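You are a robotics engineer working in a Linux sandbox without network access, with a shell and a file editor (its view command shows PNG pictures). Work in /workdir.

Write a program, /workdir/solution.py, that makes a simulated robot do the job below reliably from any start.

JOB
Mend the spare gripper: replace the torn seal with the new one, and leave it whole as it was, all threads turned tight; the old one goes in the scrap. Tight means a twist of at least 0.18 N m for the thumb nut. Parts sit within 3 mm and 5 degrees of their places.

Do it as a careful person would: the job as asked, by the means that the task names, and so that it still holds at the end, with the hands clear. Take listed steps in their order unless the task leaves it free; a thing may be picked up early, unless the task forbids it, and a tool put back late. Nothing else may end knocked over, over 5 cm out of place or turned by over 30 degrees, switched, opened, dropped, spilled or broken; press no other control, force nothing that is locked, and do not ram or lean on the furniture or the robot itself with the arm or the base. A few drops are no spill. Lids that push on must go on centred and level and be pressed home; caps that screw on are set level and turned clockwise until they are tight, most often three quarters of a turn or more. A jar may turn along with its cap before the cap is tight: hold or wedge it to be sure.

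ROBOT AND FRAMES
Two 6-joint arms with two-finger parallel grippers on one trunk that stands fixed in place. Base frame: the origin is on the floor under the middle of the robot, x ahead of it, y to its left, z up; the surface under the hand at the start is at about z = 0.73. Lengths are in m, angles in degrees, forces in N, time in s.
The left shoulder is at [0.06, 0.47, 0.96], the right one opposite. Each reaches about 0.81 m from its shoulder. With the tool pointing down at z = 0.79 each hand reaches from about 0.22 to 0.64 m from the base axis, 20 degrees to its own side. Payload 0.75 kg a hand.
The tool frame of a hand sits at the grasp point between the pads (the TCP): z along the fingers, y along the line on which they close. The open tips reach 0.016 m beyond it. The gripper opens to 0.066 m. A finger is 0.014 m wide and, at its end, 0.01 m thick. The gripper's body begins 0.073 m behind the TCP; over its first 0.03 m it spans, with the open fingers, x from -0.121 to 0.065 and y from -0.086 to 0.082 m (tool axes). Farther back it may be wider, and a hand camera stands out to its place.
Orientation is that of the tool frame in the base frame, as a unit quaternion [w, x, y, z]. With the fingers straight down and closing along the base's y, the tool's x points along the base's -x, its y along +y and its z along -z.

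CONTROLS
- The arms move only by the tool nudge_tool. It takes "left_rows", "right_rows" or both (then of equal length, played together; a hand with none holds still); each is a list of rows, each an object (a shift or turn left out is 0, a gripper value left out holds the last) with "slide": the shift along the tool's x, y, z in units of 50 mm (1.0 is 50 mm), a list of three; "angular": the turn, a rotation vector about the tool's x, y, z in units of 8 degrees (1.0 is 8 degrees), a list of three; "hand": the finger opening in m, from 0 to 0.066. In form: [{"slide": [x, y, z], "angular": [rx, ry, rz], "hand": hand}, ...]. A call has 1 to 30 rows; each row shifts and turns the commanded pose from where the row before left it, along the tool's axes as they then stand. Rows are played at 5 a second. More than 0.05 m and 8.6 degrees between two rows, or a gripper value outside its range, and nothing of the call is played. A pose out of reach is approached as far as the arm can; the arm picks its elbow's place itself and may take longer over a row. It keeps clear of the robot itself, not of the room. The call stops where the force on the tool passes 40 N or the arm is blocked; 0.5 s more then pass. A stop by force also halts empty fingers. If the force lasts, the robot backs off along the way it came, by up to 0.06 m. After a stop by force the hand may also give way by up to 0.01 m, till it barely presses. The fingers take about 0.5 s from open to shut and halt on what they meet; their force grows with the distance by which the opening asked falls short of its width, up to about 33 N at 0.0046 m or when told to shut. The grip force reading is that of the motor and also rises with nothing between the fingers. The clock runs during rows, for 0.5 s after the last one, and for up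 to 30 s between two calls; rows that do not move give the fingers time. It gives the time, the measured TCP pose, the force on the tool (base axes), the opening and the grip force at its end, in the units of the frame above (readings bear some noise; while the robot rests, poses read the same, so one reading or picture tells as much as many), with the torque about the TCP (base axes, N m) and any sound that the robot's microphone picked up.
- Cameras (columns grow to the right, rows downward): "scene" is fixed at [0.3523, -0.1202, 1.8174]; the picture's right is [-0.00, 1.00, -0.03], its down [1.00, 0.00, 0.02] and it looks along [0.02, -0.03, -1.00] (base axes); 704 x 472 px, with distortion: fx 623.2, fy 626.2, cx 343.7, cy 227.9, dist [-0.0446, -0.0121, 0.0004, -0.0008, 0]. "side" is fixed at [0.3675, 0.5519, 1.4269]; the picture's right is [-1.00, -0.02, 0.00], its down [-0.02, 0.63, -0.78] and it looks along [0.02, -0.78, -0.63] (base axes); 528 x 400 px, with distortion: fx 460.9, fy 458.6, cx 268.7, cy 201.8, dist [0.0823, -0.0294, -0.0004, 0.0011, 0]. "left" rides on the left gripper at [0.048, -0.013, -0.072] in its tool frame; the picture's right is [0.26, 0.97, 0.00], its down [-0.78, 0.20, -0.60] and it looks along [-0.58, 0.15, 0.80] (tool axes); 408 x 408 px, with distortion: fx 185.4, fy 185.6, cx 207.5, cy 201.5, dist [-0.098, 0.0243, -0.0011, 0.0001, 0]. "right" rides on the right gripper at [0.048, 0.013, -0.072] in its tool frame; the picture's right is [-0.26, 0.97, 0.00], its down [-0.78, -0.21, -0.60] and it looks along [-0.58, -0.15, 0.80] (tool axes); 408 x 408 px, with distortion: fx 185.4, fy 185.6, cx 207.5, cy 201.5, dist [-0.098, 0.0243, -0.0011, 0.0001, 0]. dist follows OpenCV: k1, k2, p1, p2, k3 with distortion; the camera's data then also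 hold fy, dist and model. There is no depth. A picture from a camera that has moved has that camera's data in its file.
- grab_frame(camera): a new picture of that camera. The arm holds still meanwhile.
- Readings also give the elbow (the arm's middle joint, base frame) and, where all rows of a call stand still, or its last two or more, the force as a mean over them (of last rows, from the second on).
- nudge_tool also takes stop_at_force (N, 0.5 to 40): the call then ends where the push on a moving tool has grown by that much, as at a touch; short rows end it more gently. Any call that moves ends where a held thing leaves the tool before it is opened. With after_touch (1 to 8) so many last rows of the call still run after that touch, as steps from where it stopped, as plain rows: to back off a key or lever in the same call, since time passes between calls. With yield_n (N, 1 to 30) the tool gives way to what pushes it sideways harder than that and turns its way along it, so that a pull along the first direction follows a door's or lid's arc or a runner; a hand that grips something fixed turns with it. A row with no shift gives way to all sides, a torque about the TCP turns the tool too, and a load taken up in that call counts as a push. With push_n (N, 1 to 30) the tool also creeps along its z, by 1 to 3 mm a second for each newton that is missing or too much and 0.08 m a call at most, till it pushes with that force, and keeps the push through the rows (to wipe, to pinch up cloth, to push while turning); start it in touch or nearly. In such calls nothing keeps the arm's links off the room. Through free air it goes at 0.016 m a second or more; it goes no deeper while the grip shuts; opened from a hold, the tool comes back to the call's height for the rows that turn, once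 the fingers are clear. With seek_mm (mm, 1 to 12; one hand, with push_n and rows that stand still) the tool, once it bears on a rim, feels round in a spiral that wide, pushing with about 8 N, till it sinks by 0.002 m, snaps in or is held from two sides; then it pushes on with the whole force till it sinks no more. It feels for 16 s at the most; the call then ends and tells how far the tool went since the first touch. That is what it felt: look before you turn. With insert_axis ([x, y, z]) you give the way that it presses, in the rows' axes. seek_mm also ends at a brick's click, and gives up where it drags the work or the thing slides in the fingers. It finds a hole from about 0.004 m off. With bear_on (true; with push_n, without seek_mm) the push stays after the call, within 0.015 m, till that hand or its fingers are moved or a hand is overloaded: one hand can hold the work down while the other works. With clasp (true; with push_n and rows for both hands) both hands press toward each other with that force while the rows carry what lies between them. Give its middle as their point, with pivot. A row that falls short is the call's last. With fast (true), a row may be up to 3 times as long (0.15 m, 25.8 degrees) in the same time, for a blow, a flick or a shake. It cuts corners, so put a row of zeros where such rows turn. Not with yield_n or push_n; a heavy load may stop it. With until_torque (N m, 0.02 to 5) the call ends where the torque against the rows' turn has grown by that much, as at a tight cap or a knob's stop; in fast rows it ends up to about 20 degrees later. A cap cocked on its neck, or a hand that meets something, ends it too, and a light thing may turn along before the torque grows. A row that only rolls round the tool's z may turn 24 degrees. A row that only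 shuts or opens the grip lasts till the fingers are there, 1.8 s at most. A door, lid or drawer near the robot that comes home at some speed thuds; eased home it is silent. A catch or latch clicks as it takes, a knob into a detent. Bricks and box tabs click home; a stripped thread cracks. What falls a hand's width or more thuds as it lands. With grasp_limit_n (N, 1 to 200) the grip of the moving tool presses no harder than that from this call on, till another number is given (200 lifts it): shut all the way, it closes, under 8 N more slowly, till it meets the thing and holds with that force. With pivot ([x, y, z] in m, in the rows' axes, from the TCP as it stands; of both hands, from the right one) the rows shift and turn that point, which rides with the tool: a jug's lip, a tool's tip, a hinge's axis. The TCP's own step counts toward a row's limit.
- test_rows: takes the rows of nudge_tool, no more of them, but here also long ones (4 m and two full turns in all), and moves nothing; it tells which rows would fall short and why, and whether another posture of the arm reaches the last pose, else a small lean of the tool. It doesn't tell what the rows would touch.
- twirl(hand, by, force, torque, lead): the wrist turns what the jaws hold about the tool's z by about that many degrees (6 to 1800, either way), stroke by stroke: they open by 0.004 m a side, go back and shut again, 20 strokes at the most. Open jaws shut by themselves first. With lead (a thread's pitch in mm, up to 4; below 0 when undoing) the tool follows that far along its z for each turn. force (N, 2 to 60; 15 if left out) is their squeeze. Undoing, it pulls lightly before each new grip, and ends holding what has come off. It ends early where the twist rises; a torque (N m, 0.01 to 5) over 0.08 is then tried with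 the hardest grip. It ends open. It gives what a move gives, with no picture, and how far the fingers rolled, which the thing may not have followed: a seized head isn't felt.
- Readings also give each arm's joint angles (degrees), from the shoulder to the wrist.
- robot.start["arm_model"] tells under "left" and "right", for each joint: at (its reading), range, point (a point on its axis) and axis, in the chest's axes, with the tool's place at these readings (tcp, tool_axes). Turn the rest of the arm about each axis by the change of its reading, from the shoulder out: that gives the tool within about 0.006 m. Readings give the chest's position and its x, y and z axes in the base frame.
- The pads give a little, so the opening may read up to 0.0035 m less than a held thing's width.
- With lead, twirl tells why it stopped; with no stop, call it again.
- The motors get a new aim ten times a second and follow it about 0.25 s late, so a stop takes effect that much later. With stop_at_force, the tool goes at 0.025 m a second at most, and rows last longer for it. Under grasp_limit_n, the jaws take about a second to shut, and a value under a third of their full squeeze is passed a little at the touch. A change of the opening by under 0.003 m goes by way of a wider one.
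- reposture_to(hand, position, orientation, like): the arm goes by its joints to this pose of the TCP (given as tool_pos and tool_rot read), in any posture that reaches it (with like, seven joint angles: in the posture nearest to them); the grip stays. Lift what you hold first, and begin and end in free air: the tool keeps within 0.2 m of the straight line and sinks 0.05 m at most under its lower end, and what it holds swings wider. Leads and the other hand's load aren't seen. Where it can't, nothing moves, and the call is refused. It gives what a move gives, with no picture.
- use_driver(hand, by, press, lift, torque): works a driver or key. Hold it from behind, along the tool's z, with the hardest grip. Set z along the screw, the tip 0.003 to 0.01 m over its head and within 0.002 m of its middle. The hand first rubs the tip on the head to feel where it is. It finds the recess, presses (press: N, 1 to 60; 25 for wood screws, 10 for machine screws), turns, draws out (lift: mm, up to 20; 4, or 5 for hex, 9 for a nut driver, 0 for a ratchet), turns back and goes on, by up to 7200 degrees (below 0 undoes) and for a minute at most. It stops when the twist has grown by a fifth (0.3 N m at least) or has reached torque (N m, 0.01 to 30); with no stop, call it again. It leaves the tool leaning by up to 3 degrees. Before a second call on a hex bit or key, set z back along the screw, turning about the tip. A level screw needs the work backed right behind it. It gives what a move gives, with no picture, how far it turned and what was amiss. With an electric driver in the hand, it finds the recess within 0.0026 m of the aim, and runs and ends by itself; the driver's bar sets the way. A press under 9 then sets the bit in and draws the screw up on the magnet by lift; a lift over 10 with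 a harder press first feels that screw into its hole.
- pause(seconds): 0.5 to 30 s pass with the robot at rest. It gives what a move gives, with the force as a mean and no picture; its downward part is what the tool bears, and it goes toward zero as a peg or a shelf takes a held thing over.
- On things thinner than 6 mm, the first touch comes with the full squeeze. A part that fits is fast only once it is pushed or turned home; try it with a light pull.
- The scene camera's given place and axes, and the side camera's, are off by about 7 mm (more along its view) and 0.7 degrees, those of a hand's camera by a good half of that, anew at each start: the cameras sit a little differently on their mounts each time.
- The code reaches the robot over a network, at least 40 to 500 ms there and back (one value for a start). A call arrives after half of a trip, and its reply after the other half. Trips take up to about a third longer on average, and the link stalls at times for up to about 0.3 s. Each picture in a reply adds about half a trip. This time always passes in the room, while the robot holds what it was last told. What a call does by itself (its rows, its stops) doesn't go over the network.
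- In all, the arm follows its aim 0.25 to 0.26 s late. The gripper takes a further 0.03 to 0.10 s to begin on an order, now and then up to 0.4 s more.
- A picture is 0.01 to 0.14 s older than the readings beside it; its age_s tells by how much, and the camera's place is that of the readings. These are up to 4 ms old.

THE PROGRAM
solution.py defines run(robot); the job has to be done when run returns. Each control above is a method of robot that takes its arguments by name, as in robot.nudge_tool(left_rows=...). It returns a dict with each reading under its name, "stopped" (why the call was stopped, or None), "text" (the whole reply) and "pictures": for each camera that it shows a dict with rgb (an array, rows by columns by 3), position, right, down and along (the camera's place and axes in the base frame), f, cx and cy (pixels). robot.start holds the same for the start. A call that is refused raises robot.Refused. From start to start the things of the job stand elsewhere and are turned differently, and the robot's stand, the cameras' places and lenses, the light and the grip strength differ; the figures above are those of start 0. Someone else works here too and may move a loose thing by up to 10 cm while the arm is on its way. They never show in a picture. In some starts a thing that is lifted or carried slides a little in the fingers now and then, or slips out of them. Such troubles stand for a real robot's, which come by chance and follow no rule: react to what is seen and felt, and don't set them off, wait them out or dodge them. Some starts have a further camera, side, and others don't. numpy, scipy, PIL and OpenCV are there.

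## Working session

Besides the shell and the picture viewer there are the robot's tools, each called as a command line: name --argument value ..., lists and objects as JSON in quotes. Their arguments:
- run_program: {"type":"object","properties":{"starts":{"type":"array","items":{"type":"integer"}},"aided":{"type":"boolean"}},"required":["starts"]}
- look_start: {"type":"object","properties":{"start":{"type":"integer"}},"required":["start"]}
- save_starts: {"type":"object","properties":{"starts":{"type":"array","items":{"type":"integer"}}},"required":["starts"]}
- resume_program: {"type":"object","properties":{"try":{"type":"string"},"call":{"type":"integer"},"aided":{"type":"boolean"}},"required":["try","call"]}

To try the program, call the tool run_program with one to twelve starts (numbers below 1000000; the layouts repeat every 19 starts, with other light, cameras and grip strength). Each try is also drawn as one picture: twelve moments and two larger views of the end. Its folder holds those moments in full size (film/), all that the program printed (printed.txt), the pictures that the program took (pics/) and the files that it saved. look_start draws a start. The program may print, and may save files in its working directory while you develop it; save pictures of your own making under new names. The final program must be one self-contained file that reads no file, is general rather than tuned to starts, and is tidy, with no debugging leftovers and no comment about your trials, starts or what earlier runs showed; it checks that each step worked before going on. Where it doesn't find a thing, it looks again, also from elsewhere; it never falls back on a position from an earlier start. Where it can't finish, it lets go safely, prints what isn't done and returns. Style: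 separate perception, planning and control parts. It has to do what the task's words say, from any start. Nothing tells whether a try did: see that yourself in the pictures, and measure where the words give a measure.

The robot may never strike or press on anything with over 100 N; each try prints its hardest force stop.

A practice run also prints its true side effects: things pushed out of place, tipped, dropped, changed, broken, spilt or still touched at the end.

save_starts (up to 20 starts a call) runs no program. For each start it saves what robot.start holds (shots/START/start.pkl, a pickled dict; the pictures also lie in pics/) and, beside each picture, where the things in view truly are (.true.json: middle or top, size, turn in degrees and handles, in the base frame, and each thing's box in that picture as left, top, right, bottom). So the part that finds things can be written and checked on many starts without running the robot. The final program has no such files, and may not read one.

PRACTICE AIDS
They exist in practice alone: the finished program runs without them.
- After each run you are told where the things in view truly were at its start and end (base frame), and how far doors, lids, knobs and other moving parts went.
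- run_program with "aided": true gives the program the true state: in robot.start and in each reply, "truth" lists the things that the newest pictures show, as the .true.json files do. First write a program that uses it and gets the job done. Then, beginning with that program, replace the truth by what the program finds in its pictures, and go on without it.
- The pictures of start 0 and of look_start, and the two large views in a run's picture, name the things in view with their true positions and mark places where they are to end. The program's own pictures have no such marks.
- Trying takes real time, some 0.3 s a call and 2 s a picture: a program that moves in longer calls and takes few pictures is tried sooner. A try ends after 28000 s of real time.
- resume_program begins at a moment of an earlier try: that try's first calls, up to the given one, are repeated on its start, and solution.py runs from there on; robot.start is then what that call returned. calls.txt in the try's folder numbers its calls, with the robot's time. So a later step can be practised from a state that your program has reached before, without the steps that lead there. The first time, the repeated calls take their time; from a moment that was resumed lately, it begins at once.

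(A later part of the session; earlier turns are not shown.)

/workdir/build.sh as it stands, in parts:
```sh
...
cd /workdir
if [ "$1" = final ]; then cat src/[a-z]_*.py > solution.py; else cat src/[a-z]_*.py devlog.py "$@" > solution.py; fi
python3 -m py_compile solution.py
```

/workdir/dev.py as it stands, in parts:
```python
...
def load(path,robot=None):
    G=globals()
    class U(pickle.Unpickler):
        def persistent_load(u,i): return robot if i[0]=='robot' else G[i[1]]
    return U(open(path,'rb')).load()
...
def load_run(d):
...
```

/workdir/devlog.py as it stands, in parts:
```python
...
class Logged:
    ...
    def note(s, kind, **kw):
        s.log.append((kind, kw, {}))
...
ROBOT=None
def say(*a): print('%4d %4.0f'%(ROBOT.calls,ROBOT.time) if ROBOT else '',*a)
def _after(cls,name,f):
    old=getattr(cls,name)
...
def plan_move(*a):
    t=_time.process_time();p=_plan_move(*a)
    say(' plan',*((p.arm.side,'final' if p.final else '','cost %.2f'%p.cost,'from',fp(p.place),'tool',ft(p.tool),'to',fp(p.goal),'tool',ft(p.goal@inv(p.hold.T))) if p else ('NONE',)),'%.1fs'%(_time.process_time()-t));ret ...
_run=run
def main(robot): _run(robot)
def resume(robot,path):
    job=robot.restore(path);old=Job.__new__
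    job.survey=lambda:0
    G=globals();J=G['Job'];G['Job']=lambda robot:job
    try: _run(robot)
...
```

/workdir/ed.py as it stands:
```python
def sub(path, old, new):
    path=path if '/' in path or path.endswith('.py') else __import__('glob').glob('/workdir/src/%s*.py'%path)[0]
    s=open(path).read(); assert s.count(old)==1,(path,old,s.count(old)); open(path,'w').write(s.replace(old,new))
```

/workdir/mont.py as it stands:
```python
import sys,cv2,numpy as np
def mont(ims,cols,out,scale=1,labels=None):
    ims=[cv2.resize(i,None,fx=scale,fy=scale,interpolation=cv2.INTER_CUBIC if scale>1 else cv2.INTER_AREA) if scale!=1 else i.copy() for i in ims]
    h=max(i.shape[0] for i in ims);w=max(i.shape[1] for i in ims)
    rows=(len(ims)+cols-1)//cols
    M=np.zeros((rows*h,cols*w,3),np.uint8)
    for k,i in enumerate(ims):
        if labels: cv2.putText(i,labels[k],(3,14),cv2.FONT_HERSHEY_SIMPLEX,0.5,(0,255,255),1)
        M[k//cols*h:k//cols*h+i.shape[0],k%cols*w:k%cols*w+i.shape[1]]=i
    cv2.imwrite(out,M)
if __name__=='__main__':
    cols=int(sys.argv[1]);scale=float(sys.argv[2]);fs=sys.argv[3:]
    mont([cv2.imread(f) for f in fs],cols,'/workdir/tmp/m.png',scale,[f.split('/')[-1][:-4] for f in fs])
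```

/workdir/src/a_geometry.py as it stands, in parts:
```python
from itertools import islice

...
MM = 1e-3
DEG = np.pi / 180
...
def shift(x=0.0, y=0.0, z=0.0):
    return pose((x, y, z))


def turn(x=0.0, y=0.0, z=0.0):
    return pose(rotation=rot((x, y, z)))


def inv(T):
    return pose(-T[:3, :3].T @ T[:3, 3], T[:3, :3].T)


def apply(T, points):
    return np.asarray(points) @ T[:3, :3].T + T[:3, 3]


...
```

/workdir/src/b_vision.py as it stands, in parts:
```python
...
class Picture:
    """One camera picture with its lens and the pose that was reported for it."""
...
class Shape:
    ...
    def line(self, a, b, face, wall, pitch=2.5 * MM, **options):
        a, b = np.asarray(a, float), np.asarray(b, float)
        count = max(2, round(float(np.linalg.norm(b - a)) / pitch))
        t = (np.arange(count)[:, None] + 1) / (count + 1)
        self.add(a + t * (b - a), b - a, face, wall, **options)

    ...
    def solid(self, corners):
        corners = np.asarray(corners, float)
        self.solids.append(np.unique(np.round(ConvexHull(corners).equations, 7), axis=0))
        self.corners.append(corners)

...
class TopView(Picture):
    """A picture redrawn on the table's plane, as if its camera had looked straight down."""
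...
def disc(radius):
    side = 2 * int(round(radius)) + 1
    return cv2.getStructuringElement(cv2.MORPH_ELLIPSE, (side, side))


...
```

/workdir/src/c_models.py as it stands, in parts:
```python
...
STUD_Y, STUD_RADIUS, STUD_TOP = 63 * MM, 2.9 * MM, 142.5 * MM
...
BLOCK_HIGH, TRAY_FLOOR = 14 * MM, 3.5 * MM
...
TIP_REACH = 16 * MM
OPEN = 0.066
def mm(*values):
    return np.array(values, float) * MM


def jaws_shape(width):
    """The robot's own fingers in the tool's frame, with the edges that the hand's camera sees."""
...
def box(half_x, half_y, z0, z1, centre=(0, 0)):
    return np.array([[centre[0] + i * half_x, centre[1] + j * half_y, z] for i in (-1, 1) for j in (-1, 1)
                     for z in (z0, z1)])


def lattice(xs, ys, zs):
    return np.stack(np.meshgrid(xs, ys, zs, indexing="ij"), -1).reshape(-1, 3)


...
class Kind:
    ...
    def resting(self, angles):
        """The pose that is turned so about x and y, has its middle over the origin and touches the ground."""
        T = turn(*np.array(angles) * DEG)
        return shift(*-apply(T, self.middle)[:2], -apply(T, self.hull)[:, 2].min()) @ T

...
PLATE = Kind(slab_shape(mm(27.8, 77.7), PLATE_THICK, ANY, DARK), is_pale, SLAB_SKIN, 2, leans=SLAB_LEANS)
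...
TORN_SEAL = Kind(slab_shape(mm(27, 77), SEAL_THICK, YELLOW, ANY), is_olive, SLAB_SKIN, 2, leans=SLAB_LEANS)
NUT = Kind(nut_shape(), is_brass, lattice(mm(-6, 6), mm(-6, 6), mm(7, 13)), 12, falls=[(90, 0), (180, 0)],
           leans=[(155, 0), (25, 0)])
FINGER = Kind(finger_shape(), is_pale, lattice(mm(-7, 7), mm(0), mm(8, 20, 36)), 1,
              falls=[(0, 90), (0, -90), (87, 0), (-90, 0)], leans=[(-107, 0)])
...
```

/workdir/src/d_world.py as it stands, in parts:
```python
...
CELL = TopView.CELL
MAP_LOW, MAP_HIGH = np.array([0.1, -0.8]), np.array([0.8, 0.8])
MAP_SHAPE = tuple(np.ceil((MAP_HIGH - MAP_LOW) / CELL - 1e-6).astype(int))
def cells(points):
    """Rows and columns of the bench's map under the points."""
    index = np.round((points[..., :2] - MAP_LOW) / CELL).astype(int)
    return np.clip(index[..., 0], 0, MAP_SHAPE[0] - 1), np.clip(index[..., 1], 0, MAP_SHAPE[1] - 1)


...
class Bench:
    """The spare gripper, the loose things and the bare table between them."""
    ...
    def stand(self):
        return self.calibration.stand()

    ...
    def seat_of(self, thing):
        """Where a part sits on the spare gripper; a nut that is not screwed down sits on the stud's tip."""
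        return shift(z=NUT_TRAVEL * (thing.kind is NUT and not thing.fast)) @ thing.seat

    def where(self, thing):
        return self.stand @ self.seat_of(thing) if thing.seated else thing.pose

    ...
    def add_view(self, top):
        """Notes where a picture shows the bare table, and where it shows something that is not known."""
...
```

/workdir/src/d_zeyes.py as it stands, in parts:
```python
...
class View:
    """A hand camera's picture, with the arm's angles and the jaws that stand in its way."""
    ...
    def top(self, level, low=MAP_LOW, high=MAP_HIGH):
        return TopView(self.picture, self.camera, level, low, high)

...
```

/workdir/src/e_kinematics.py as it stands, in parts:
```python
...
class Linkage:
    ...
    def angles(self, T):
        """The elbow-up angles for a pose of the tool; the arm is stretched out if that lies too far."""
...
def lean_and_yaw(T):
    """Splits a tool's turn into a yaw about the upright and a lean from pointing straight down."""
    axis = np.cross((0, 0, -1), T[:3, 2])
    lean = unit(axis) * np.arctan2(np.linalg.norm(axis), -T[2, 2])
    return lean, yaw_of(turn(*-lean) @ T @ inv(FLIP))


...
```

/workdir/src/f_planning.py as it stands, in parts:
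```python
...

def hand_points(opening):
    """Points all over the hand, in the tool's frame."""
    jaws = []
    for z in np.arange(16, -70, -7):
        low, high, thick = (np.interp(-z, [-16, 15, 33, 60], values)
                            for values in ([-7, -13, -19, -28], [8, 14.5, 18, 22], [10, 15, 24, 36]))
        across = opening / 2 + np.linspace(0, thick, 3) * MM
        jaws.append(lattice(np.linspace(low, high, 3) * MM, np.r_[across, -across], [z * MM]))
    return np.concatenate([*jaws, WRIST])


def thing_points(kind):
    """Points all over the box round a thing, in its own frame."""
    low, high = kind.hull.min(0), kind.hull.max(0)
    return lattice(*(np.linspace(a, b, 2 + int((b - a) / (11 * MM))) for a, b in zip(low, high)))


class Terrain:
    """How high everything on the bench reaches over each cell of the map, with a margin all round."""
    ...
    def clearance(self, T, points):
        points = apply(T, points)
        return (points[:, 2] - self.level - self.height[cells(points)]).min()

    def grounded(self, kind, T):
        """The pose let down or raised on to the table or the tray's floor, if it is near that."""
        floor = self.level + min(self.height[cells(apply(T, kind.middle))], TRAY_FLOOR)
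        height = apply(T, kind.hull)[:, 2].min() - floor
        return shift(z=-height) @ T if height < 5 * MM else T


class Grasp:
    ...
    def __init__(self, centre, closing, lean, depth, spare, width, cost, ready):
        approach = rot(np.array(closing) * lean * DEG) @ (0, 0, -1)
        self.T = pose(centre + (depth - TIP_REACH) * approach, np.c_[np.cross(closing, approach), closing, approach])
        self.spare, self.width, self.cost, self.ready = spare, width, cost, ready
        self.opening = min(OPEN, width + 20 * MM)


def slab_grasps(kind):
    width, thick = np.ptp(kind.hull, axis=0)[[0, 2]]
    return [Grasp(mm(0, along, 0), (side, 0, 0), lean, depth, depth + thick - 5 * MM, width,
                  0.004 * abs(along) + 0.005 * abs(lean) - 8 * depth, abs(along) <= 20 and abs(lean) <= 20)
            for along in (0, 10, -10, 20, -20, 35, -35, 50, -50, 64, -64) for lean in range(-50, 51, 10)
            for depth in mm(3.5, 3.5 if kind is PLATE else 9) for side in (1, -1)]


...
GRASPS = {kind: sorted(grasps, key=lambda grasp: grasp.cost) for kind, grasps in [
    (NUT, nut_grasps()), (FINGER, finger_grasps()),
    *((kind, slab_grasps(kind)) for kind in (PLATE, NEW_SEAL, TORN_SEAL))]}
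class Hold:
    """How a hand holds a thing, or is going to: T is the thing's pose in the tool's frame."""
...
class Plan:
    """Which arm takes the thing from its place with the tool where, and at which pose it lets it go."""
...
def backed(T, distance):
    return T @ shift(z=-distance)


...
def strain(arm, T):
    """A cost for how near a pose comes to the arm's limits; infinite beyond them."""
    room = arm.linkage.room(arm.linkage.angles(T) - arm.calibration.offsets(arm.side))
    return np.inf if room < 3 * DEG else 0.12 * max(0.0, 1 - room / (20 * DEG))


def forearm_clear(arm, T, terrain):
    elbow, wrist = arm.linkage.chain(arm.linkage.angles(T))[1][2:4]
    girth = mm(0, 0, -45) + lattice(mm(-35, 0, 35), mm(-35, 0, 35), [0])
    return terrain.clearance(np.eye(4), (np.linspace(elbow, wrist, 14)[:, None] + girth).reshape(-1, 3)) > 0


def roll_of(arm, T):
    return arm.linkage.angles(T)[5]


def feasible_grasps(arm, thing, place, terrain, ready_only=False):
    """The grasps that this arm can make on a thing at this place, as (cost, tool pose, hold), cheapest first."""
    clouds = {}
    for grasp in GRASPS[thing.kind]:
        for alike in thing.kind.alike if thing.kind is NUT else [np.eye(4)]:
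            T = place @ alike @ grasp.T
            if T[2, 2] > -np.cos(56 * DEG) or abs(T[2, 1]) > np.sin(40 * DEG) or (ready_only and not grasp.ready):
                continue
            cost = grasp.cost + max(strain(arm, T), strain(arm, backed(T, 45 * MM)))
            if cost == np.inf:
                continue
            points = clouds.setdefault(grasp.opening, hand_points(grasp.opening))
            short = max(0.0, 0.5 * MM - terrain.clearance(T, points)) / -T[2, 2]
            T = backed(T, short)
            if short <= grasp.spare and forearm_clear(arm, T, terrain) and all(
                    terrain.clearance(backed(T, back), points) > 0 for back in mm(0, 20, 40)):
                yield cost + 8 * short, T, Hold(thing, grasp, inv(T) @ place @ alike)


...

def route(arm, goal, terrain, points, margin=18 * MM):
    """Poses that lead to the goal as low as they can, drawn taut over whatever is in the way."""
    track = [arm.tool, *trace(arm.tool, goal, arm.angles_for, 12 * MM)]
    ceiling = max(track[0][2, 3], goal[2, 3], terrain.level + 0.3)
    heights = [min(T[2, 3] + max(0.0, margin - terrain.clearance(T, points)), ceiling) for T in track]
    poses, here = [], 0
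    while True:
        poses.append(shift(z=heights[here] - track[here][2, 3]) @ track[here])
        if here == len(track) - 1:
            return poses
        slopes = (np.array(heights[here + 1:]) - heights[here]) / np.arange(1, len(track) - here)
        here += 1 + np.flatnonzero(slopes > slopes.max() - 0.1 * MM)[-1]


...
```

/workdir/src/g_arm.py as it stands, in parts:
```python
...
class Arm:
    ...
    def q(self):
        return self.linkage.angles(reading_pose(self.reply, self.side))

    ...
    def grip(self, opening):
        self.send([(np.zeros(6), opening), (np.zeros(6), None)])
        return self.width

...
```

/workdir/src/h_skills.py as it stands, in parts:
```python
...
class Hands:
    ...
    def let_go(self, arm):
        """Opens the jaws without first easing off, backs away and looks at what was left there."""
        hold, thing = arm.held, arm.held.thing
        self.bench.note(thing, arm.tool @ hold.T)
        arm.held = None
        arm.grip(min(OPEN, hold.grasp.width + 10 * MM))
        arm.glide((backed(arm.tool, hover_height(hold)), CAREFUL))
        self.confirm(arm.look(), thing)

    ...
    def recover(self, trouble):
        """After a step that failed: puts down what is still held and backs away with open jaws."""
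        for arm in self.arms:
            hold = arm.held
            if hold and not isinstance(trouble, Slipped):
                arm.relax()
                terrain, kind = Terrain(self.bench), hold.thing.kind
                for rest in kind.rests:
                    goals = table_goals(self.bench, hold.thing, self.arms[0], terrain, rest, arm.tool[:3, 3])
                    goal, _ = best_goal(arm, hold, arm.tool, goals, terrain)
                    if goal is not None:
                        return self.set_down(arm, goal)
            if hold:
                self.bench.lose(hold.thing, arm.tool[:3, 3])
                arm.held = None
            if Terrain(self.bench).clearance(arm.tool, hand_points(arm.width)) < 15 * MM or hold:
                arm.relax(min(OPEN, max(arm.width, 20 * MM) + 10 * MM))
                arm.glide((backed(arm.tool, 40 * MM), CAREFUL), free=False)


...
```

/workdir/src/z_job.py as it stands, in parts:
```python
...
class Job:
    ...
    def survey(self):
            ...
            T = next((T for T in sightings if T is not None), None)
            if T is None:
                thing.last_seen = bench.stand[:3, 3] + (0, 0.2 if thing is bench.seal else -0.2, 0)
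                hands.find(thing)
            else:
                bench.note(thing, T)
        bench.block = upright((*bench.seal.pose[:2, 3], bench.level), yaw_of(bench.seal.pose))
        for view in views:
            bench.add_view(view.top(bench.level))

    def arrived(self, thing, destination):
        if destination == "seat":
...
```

```bash
cd /workdir && python3 - <<'EOF'
from ed import sub
sub('devlog.py',"def say(*a): print('%4d %4.0f'%(ROBOT.calls,ROBOT.time) if ROBOT else '',*a)","def say(*a):\n    with open('dev.txt','a') as f: print('%4d %4.0f'%(ROBOT.calls,ROBOT.time) if ROBOT else '',*a,file=f)")
sub('devlog.py',"_run=run\n","_run=run\n_print=print\ndef print(*a,**k):\n    if 'file' in k: return _print(*a,**k)\n    _print(*a,**k);say('>>>',*a)\n")
EOF
cat > t6.py <<'EOF'
from dev import *
import time
class FakeView:
    def __init__(s,arm,width,data):
        s.arm,s.picture=arm,Picture(data);s.q=arm.linkage.angles(s.picture.reported@inv(arm.given_mount));s.jaws=jaws_shape(width)
    camera=View.camera;top=View.top;hand=View.hand
def survey(d):
    job,raw=load(d+'/survey.pkl');arms={a.side:a for a in job.arms}
    fresh=Bench(job.bench.calibration)
    for k,v in vars(fresh).items():
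        if not hasattr(job.bench,k): setattr(job.bench,k,v)
    return job,[FakeView(arms[s],w,x) for s,w,x in raw]
def draw(bench,extra=()):
    t=Terrain(bench)
    im=np.full(MAP_SHAPE+(3,),90,np.uint8);im[bench.covered]=(60,60,160);im[bench.bare]=(200,200,200)
    h=t.height>0;im[h]=cv2.applyColorMap(np.uint8(np.clip(t.height/.28*255,0,255)),cv2.COLORMAP_JET)[h]
    for T,kind,c in extra: cv2.polylines(im,[cv2.convexHull(np.stack(cells(apply(T,kind.hull))[::-1],1).astype(np.int32))],True,c,1)
    return im[20:330,60:620]
if __name__=='__main__':
    ims=[];ds=sorted(glob.glob('runs/015_start*'),key=lambda d:int(d.split('start')[1]))
    for d in ds:
        job,views=survey(d);b=job.bench;b.bare[:]=0;b.covered[:]=0
        for v in views[1::2][:2]+views[4:]: b.add_view(v.top(b.level))
        im=draw(b)
        L=[t for r in load_run(d) for t in r[2].get('truth',[]) if t['name']=='leaflet' and t['centre'][1]<.5] if 0 else []
        ims.append(im)
    mont(ims,3,'tmp/m.png',1,[d[9:] for d in ds])
EOF
time python3 t6.py
```

```text
real	0m19.309s
user	0m17.100s
sys	0m1.010s
```

View /workdir/tmp/m.png

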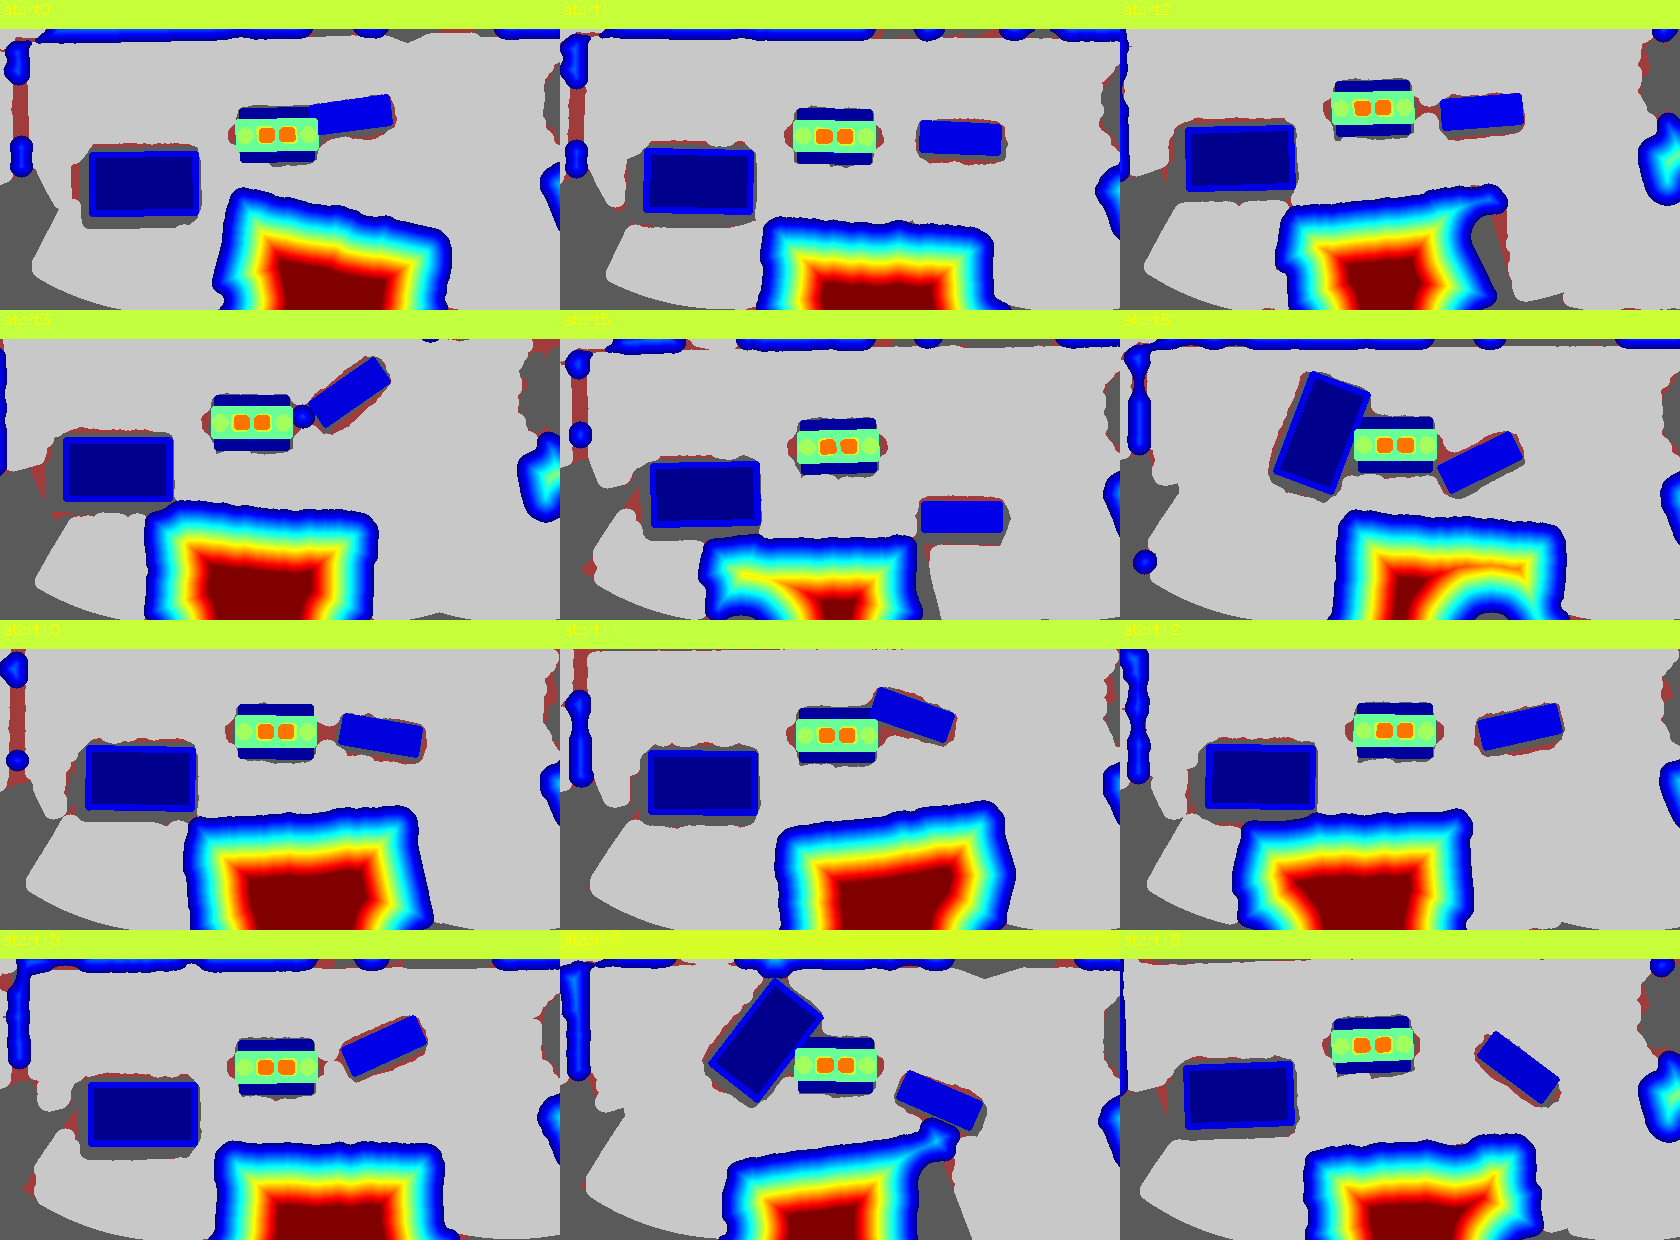

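```bash
cd /workdir && cat > t7.py <<'EOF'
from t6 import *
job,views=survey('runs/015_start1');b=job.bench
ims=[]
for v in views[4:7]:
    c=b.stand[:2,3];TopView.CELL=.0005
    t=v.top(b.level+.002,c-(.07,.12),c+(.07,.12));im=cv2.cvtColor(t.lab,cv2.COLOR_Lab2BGR);im=np.uint8(im*255).copy()
    for y in range(-110,111,10): cv2.line(im,(240+2*y,0),(240+2*y,8),(0,255,0))
    for x in range(-60,61,10): cv2.line(im,(0,140+2*x),(8,140+2*x),(0,255,0))
    ims.append(im)
mont(ims,3,'tmp/m.png')
EOF
python3 t7.py
```

```text
(no output)
```

View /workdir/tmp/m.png

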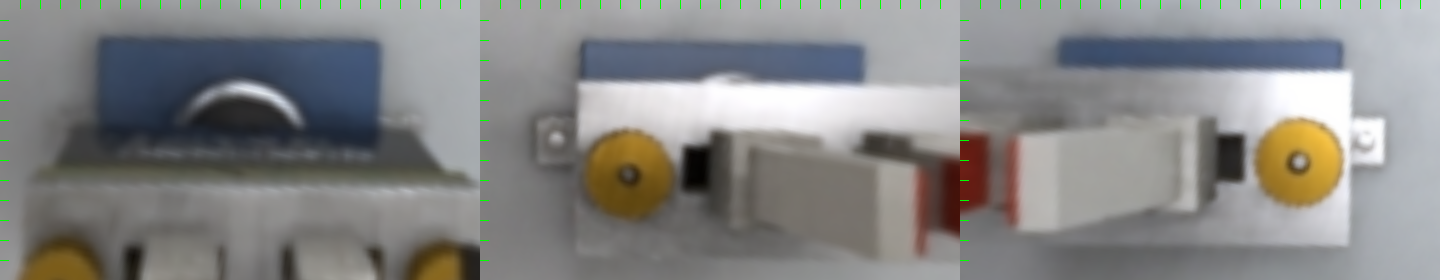

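```bash
cd /workdir && python3 - <<'EOF'
from ed import sub
sub('c_models','''BODY_TOP, STUD_TOP - 1.3 * MM)
''','''BODY_TOP, STUD_TOP - 1.3 * MM)
        shape.solid(box(12 * MM, 11 * MM, 0, 5 * MM, (0, end * 82 * MM)))
''')
sub('d_world','''        depth = cv2.distanceTransform(cv2.dilate(strange, disc(3)), cv2.DIST_L2, 5) * CELL
        return np.minimum(2.2 * depth, 0.28)''','''        depth = cv2.distanceTransform(cv2.dilate(strange, disc(3)), cv2.DIST_L2, 5)
        large = cv2.morphologyEx(strange, cv2.MORPH_OPEN, np.ones((35, 35), np.uint8))
        run = np.cumsum(large, 0, np.float32)
        behind = run - np.maximum.accumulate(np.where(large, 0, run), 0)
        return np.minimum(2.2 * CELL * np.maximum(depth, behind), 0.28)''')
sub('d_world','''        thing.pose, thing.last_seen = None if''','''        T = shift(z=self.level - T[2, 3]) @ T if thing is self.tray else T
        thing.pose, thing.last_seen = None if''')
EOF
cat > t8.py <<'EOF'
from t6 import *
ims=[];ds=sorted(glob.glob('runs/015_start*'),key=lambda d:int(d.split('start')[1]))
if len(sys.argv)>1: ds=[d for d in ds if d.split('start')[1] in sys.argv[1:]]
for d in ds:
    job,views=survey(d);b=job.bench;b.bare[:]=0;b.covered[:]=0;b.note(b.tray,b.tray.pose)
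    for v in views[1::2][:2]+views[4:]: b.add_view(v.top(b.level))
    extra=[];out=[]
    for thing,dest in job.steps:
        for k in range(4):
            if job.arrived(thing,dest): break
            t=time.time();p=plan_move(b,job.arms,thing,dest)
            if p is None: out.append('%s->%s NONE'%(thing.name,dest));break
            g=p.hold.grasp;lean=np.linalg.norm(lean_and_yaw(p.tool)[0])/DEG
            out.append('%s%s c%.2f l%.0f o%.0f d%.0f %.1fs'%(thing.name[:2],p.arm.side[0].upper(),p.cost,lean,p.hold.T[0,3]/MM,(TIP_REACH-p.hold.T[2,3])/MM,time.time()-t))
            b.note(thing,p.goal);thing.fast=thing.seated
            if not thing.seated: extra.append((p.goal,thing.kind,(0,0,0)))
    print(d[9:],' | '.join(out))
    ims.append(draw(b,extra))
mont(ims,3,'tmp/m.png',1,[d[9:] for d in ds])
EOF
time python3 t8.py
```

```text
Still running in the background as job /tmp/bash_jobs.1000/91f571f5faba (pid 3604).
```

View /workdir/tmp/m.png

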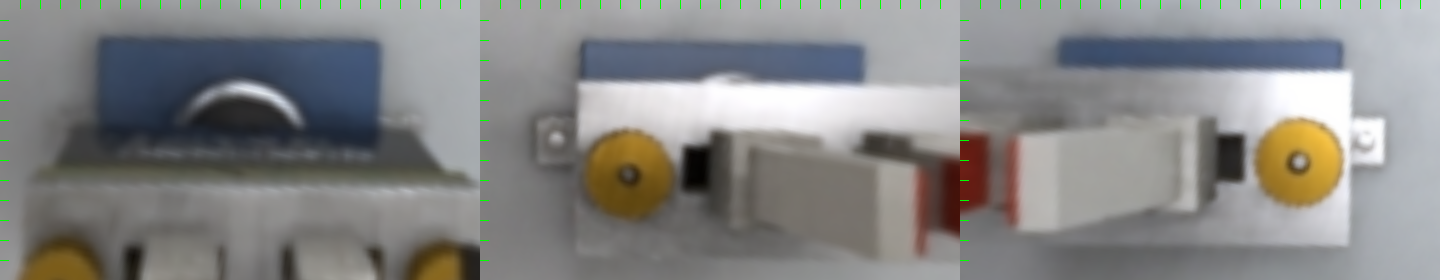

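```bash
cd /workdir && cat /tmp/bash_jobs.1000/91f571f5faba/stdout; kill -- -$(cat /tmp/bash_jobs.1000/91f571f5faba/pid); sed -i "s/; *b.note(thing,p.goal)/&/; s/^            b.note(thing,p.goal)/            if len(sys.argv)==2: print(out[-1],flush=True)\n&/" t8.py; timeout 100 python3 t8.py 1
```

```text
fiR c0.21 l0 o-3 d-34 0.2s
fiR c0.25 l0 o-3 d-34 0.2s
thR c0.21 l0 o0 d-4 0.3s
thR c0.37 l0 o0 d-4 2.3s
coR c0.53 l0 o0 d4 35.6s
toR c0.02 l0 o0 d4 0.9s
neR c1.36 l22 o-47 d-16 7.8s
neR c0.10 l0 o0 d-0 0.5s
coR c0.15 l0 o0 d-0 0.4s
thR c0.02 l0 o0 d-0 0.1s
thR c0.02 l0 o0 d-0 0.1s
fiR c0.03 l0 o-3 d-34 0.0s
fiR c0.04 l0 o-3 d-34 0.0s
start1 fiR c0.21 l0 o-3 d-34 0.2s | fiR c0.25 l0 o-3 d-34 0.2s | thR c0.21 l0 o0 d-4 0.3s | thR c0.37 l0 o0 d-4 2.3s | coR c0.53 l0 o0 d4 35.6s | toR c0.02 l0 o0 d4 0.9s | neR c1.36 l22 o-47 d-16 7.8s | neR c0.10 l0 o0 d-0 0.5s | coR c0.15 l0 o0 d-0 0.4s | thR c0.02 l0 o0 d-0 0.1s | thR c0.02 l0 o0 d-0 0.1s | fiR c0.03 l0 o-3 d-34 0.0s | fiR c0.04 l0 o-3 d-34 0.0s
```

```bash
cd /workdir && python3 - <<'EOF'
from ed import sub
s=open('src/f_planning.py').read()
a=s.index('def feasible_grasps');b=s.index('def route(')
s=s[:a]+'''def feasible_grasps(arm, thing, place, terrain, ready_only=False, bound=np.inf):
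    """The grasps that this arm can make on a thing at this place, as (cost, tool pose, hold), cheapest first."""
    for grasp in GRASPS[thing.kind]:
        if grasp.cost > bound:
            return
        for alike in thing.kind.alike if thing.kind is NUT else [np.eye(4)]:
            T = place @ alike @ grasp.T
            if T[2, 2] > -np.cos(56 * DEG) or abs(T[2, 1]) > np.sin(40 * DEG) or (ready_only and not grasp.ready):
                continue
            cost = grasp.cost + max(strain(arm, T), strain(arm, backed(T, 45 * MM)))
            if cost == np.inf:
                continue
            points = hand_points(grasp.opening)
            short = max(0.0, 0.5 * MM - terrain.clearance(T, points)) / -T[2, 2]
            T = backed(T, short)
            if short <= grasp.spare and forearm_clear(arm, T, terrain) and all(
                    terrain.clearance(backed(T, back), points) > 0 for back in mm(0, 20, 40)):
                yield cost + 8 * short, T, Hold(thing, grasp, inv(T) @ place @ alike)


def best_goal(arm, hold, start, goals, terrain, bound=np.inf):
    """The cheapest of the goals (cost, pose) at which the hand can let the thing go, and its cost."""
    best, back, roll = None, inv(hold.T), roll_of(arm, start)
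    points = hand_points(hold.grasp.release)
    for cost, goal in goals:
        T = goal @ back
        if cost >= bound:
            break
        if T[2, 2] > -np.cos(56 * DEG):
            continue
        cost += strain(arm, T) + 0.04 * abs(roll_of(arm, T) - roll)
        if cost < bound and strain(arm, backed(T, 45 * MM)) < np.inf:
            short = max(0.0, -terrain.clearance(T, points))
            T = shift(z=short) @ T
            if short < 4.5 * MM and terrain.clearance(backed(T, 30 * MM), points) > 0 and forearm_clear(arm, T, terrain):
                best, bound = shift(z=short) @ goal, cost + 12 * short
    return best, bound


def plan_transfer(arm, thing, place, goals, terrain, ready_only=False):
    """The cheapest pair of a grasp and a goal, or None."""
    plan = None
    for cost, T, hold in feasible_grasps(arm, thing, place, terrain, ready_only) if goals else ():
        bound = plan.cost if plan else np.inf
        if hold.grasp.cost + goals[0][0] + 0.05 >= bound:
            break
        cost += 0.02 * abs(roll_of(arm, T) - arm.q[5])
        goal, rest = best_goal(arm, hold, T, goals, terrain, bound - cost)
        if goal is not None and cost + rest < bound:
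            plan = Plan(arm, hold, place, T, goal, cost + rest)
    return plan


def seat_goals(bench, thing):
    return [(0.0, bench.stand @ bench.seat_of(thing) @ alike) for alike in thing.kind.alike]


def tray_goals(bench):
    """Poses for a seal in the tray: flat in its middle if the hand has room there."""
    goals = [(0.01 * abs(x) + 0.003 * abs(y) + 0.02 * abs(tilt),
              bench.tray.pose @ shift(x * MM, y * MM, TRAY_FLOOR) @ TORN_SEAL.resting((0, tilt)) @ alike)
             for x in (0, 5, -5) for y in (0, 14, -14) for tilt in (0, 8, -8, 16, -16, 24, -24)
             for alike in TORN_SEAL.alike]
    return sorted(goals, key=lambda goal: goal[0])


def distance_to_lane(points, start, end):
    lane = end - start
    part = np.clip(np.sum((points - start) * lane, -1) / (np.sum(lane * lane, -1) + 1e-9), 0, 1)
    return np.linalg.norm(points - start - part[..., None] * lane, axis=-1)


def spot_costs(bench, thing, spots, near):
    """Spots cost more the longer the ways to and from them are, and the more they are in other things' ways."""
    kind, home = thing.kind, bench.stand[:2, 3]
    out = np.linalg.norm(spots - home, axis=1)
    cost = 0.5 * (out + np.linalg.norm(spots - near[:2], axis=1)) + 3 * np.maximum(0.16 - out, 0)
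    for other in bench.things:
        for place in (other.pose, other.spot) if other is not thing else ():
            if place is not None:
                there, sizes = place[:2, 3], np.minimum([kind.radius, other.kind.radius], 0.06)
                away = np.minimum(distance_to_lane(spots, home, there), distance_to_lane(there, home, spots))
                cost += (3 if FINGER in (kind, other.kind) else 0.5) * np.maximum(sizes.max() + 35 * MM - away, 0)
                cost += 6 * np.maximum(sizes.sum() + 50 * MM - np.linalg.norm(spots - there, axis=1), 0)
    return cost


def table_goals(bench, thing, worker, arm, terrain, rest, near):
    """Poses on the bare table that the arm reaches, and from which the worker can take the thing again."""
    spots = lattice(*(np.arange(low, high, 0.01) for low, high in zip(MAP_LOW, MAP_HIGH)), [bench.level])
    room = terrain.empty[cells(spots)]
    reach = np.max([np.linalg.norm((spots - each.linkage.shoulder)[:, :2], axis=1) for each in (worker, arm)], 0)
    usable = (room > 35 * MM) & (reach < 0.61)
    spots = spots[usable]
    costs = spot_costs(bench, thing, spots[:, :2], near) + 3 * np.maximum(55 * MM - room[usable], 0)
    turns = [turn(z=yaw * DEG) @ rest for yaw in range(0, 360, 15 if thing.kind.radius > 0.05 else 30)]
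    footprints = np.array([apply(T, thing_points(thing.kind)) for T in turns])
    goals, tried = [], np.zeros((0, 3))
    for k in np.argsort(costs):
        if len(goals) > 90 or len(tried) > 120:
            break
        if np.all(np.linalg.norm(tried - spots[k], axis=1) > 19 * MM):
            tried = np.r_[tried, spots[k:k + 1]]
            for j in np.flatnonzero(terrain.empty[cells(spots[k] + footprints)].min(1) > 12 * MM):
                goal = shift(*spots[k]) @ turns[j]
                again = (grasp[0] for grasp in feasible_grasps(worker, thing, goal, terrain, True, 0.04))
                cost = next(again, np.inf) if rest[2, 2] > 0.9 else 0.0
                if cost < 0.25:
                    goals.append((costs[k] + cost, goal))
    return sorted(goals, key=lambda goal: goal[0])


def plan_move(bench, arms, thing, destination):
    """The next move toward the destination: straight there, or else to the table for a better grasp."""
    worker, terrain = arms[0], Terrain(bench, thing)
    place = bench.where(thing) if thing.seated else terrain.grounded(thing.kind, thing.pose)
    if destination != "table":
        goals = seat_goals(bench, thing) if destination == "seat" else tray_goals(bench)
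        plan = plan_transfer(worker, thing, place, goals, terrain, ready_only=destination == "seat")
        if plan:
            plan.final = True
            return plan
    able = [arm for arm in arms if any(feasible_grasps(arm, thing, place, terrain))]
    for rest in thing.kind.rests:
        plans = [plan_transfer(arm, thing, place, table_goals(bench, thing, worker, arm, terrain, rest, place[:3, 3]), terrain)
                 for arm in able]
        if any(plans):
            return min(filter(None, plans), key=lambda plan: plan.cost)
    return None


def reserve_spots(bench, worker, helper):
    """Keeps the nearest room for the cover plate, and room where the new seal can change hands."""
    for thing, arm in ((bench.seal, helper), (bench.plate, worker)):
        near, terrain = bench.where(thing)[:3, 3], Terrain(bench, thing)
        goals = table_goals(bench, thing, worker, arm, terrain, thing.kind.rests[0], near)
        thing.spot = goals[0][1] if goals else None


'''+s[b:]
s=s.replace('def hand_points(opening)','@lru_cache(64)\ndef hand_points(opening)')
s=s.replace("self.opening = min(OPEN, width + 20 * MM)","self.opening, self.release = min(OPEN, width + 20 * MM), min(OPEN, width + 10 * MM)")
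s=s.replace("for depth in mm(3.5, 3.5 if kind is PLATE else 9) for","for depth in (mm(3.5) if kind is PLATE else mm(3.5, 9)) for")
open('src/f_planning.py','w').write(s)
sub('a_geometry','from itertools import islice','from functools import lru_cache')
sub('h_skills','arm.grip(min(OPEN, hold.grasp.width + 10 * MM))','arm.grip(hold.grasp.release)')
sub('h_skills','self.arms[0], terrain, rest','self.arms[0], arm, terrain, rest')
sub('z_job','''            bench.add_view(view.top(bench.level))
''','''            bench.add_view(view.top(bench.level))
        reserve_spots(bench, worker, helper)
''')
sub('t8.py',"    extra=[];out=[]","    extra=[];out=[];reserve_spots(b,*job.arms)")
sub('t8.py',"print(d[9:],' | '.join(out))","print(d[9:],' | '.join(o for o in out if o[:2] in ('co','to','ne') or 'NONE' in o),'max %.1f'%max(float(o.split()[-1][:-1]) for o in out if 'NONE' not in o),flush=True)")
EOF
timeout 400 python3 t8.py
```

```text
start0 coR c0.35 l0 o0 d4 1.5s | toR c0.16 l0 o0 d4 1.2s | neR c0.05 l3 o0 d9 0.0s | coR c0.06 l0 o0 d-1 0.0s max 4.0
start1 coR c0.32 l0 o0 d-3 2.0s | toR c0.11 l0 o0 d4 0.8s | neL c0.40 l3 o0 d3 4.6s | neR c0.18 l10 o0 d-2 0.1s | coR c0.12 l0 o0 d-0 0.0s max 4.6
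start2 coR c0.37 l0 o-20 d4 1.2s | toR c0.11 l0 o0 d4 0.7s | neR c0.08 l11 o0 d9 0.0s | coR c0.07 l0 o0 d-3 0.0s max 2.5
start3 coR c0.44 l0 o0 d4 1.2s | toR c0.16 l0 o0 d4 1.2s | neR c0.00 l0 o0 d9 0.0s | coR c0.13 l0 o0 d-0 0.1s max 3.6
start5 coR c0.27 l0 o0 d4 2.5s | toR c0.16 l0 o0 d4 1.1s | neL c0.68 l2 o-35 d4 7.1s | neR c0.24 l10 o10 d-0 0.1s | coR c0.06 l0 o0 d-0 0.0s max 7.1
start8 coR c0.37 l0 o0 d4 2.7s | toR c0.34 l0 o50 d4 14.2s | neL c0.44 l2 o0 d3 4.0s | neR c0.19 l10 o-0 d-2 0.1s | coR c0.06 l0 o0 d-1 0.0s max 14.2
start10 coR c0.40 l0 o0 d4 1.1s | toR c0.11 l0 o0 d4 0.7s | neR c0.18 l22 o-0 d3 0.1s | coR c0.09 l10 o0 d-2 0.0s max 4.7
start11 coR c0.33 l0 o0 d-4 3.5s | toR c0.15 l0 o0 d4 2.6s | neR c0.01 l0 o0 d9 0.1s | coR c0.11 l0 o0 d-1 0.4s max 7.9
start12 coR c0.41 l0 o0 d4 2.6s | toR c0.11 l0 o0 d4 1.9s | neR c1.26 l22 o-33 d-16 1.8s | neR c0.05 l0 o0 d-1 0.0s | coR c0.11 l0 o0 d-1 0.0s max 7.6
start15 coR c0.34 l0 o0 d-4 1.7s | toR c0.16 l0 o0 d4 1.8s | neL c0.22 l3 o0 d4 0.8s | neR c0.04 l0 o0 d-1 0.0s | coR c0.10 l0 o0 d-1 0.0s max 3.8
start17 coR c0.35 l0 o0 d-3 3.1s | toR c0.33 l0 o-50 d4 20.0s | neL c0.44 l10 o-0 d-5 3.2s | neR c0.09 l0 o0 d-0 0.1s | coR c0.09 l0 o0 d-0 0.1s max 20.0
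start18 coR c0.25 l0 o0 d-4 2.5s | toR c0.11 l0 o0 d4 0.7s | neL c0.38 l0 o0 d4 12.0s | neR c0.14 l0 o0 d-1 0.1s | coR c0.07 l0 o0 d-1 0.1s max 12.0
```

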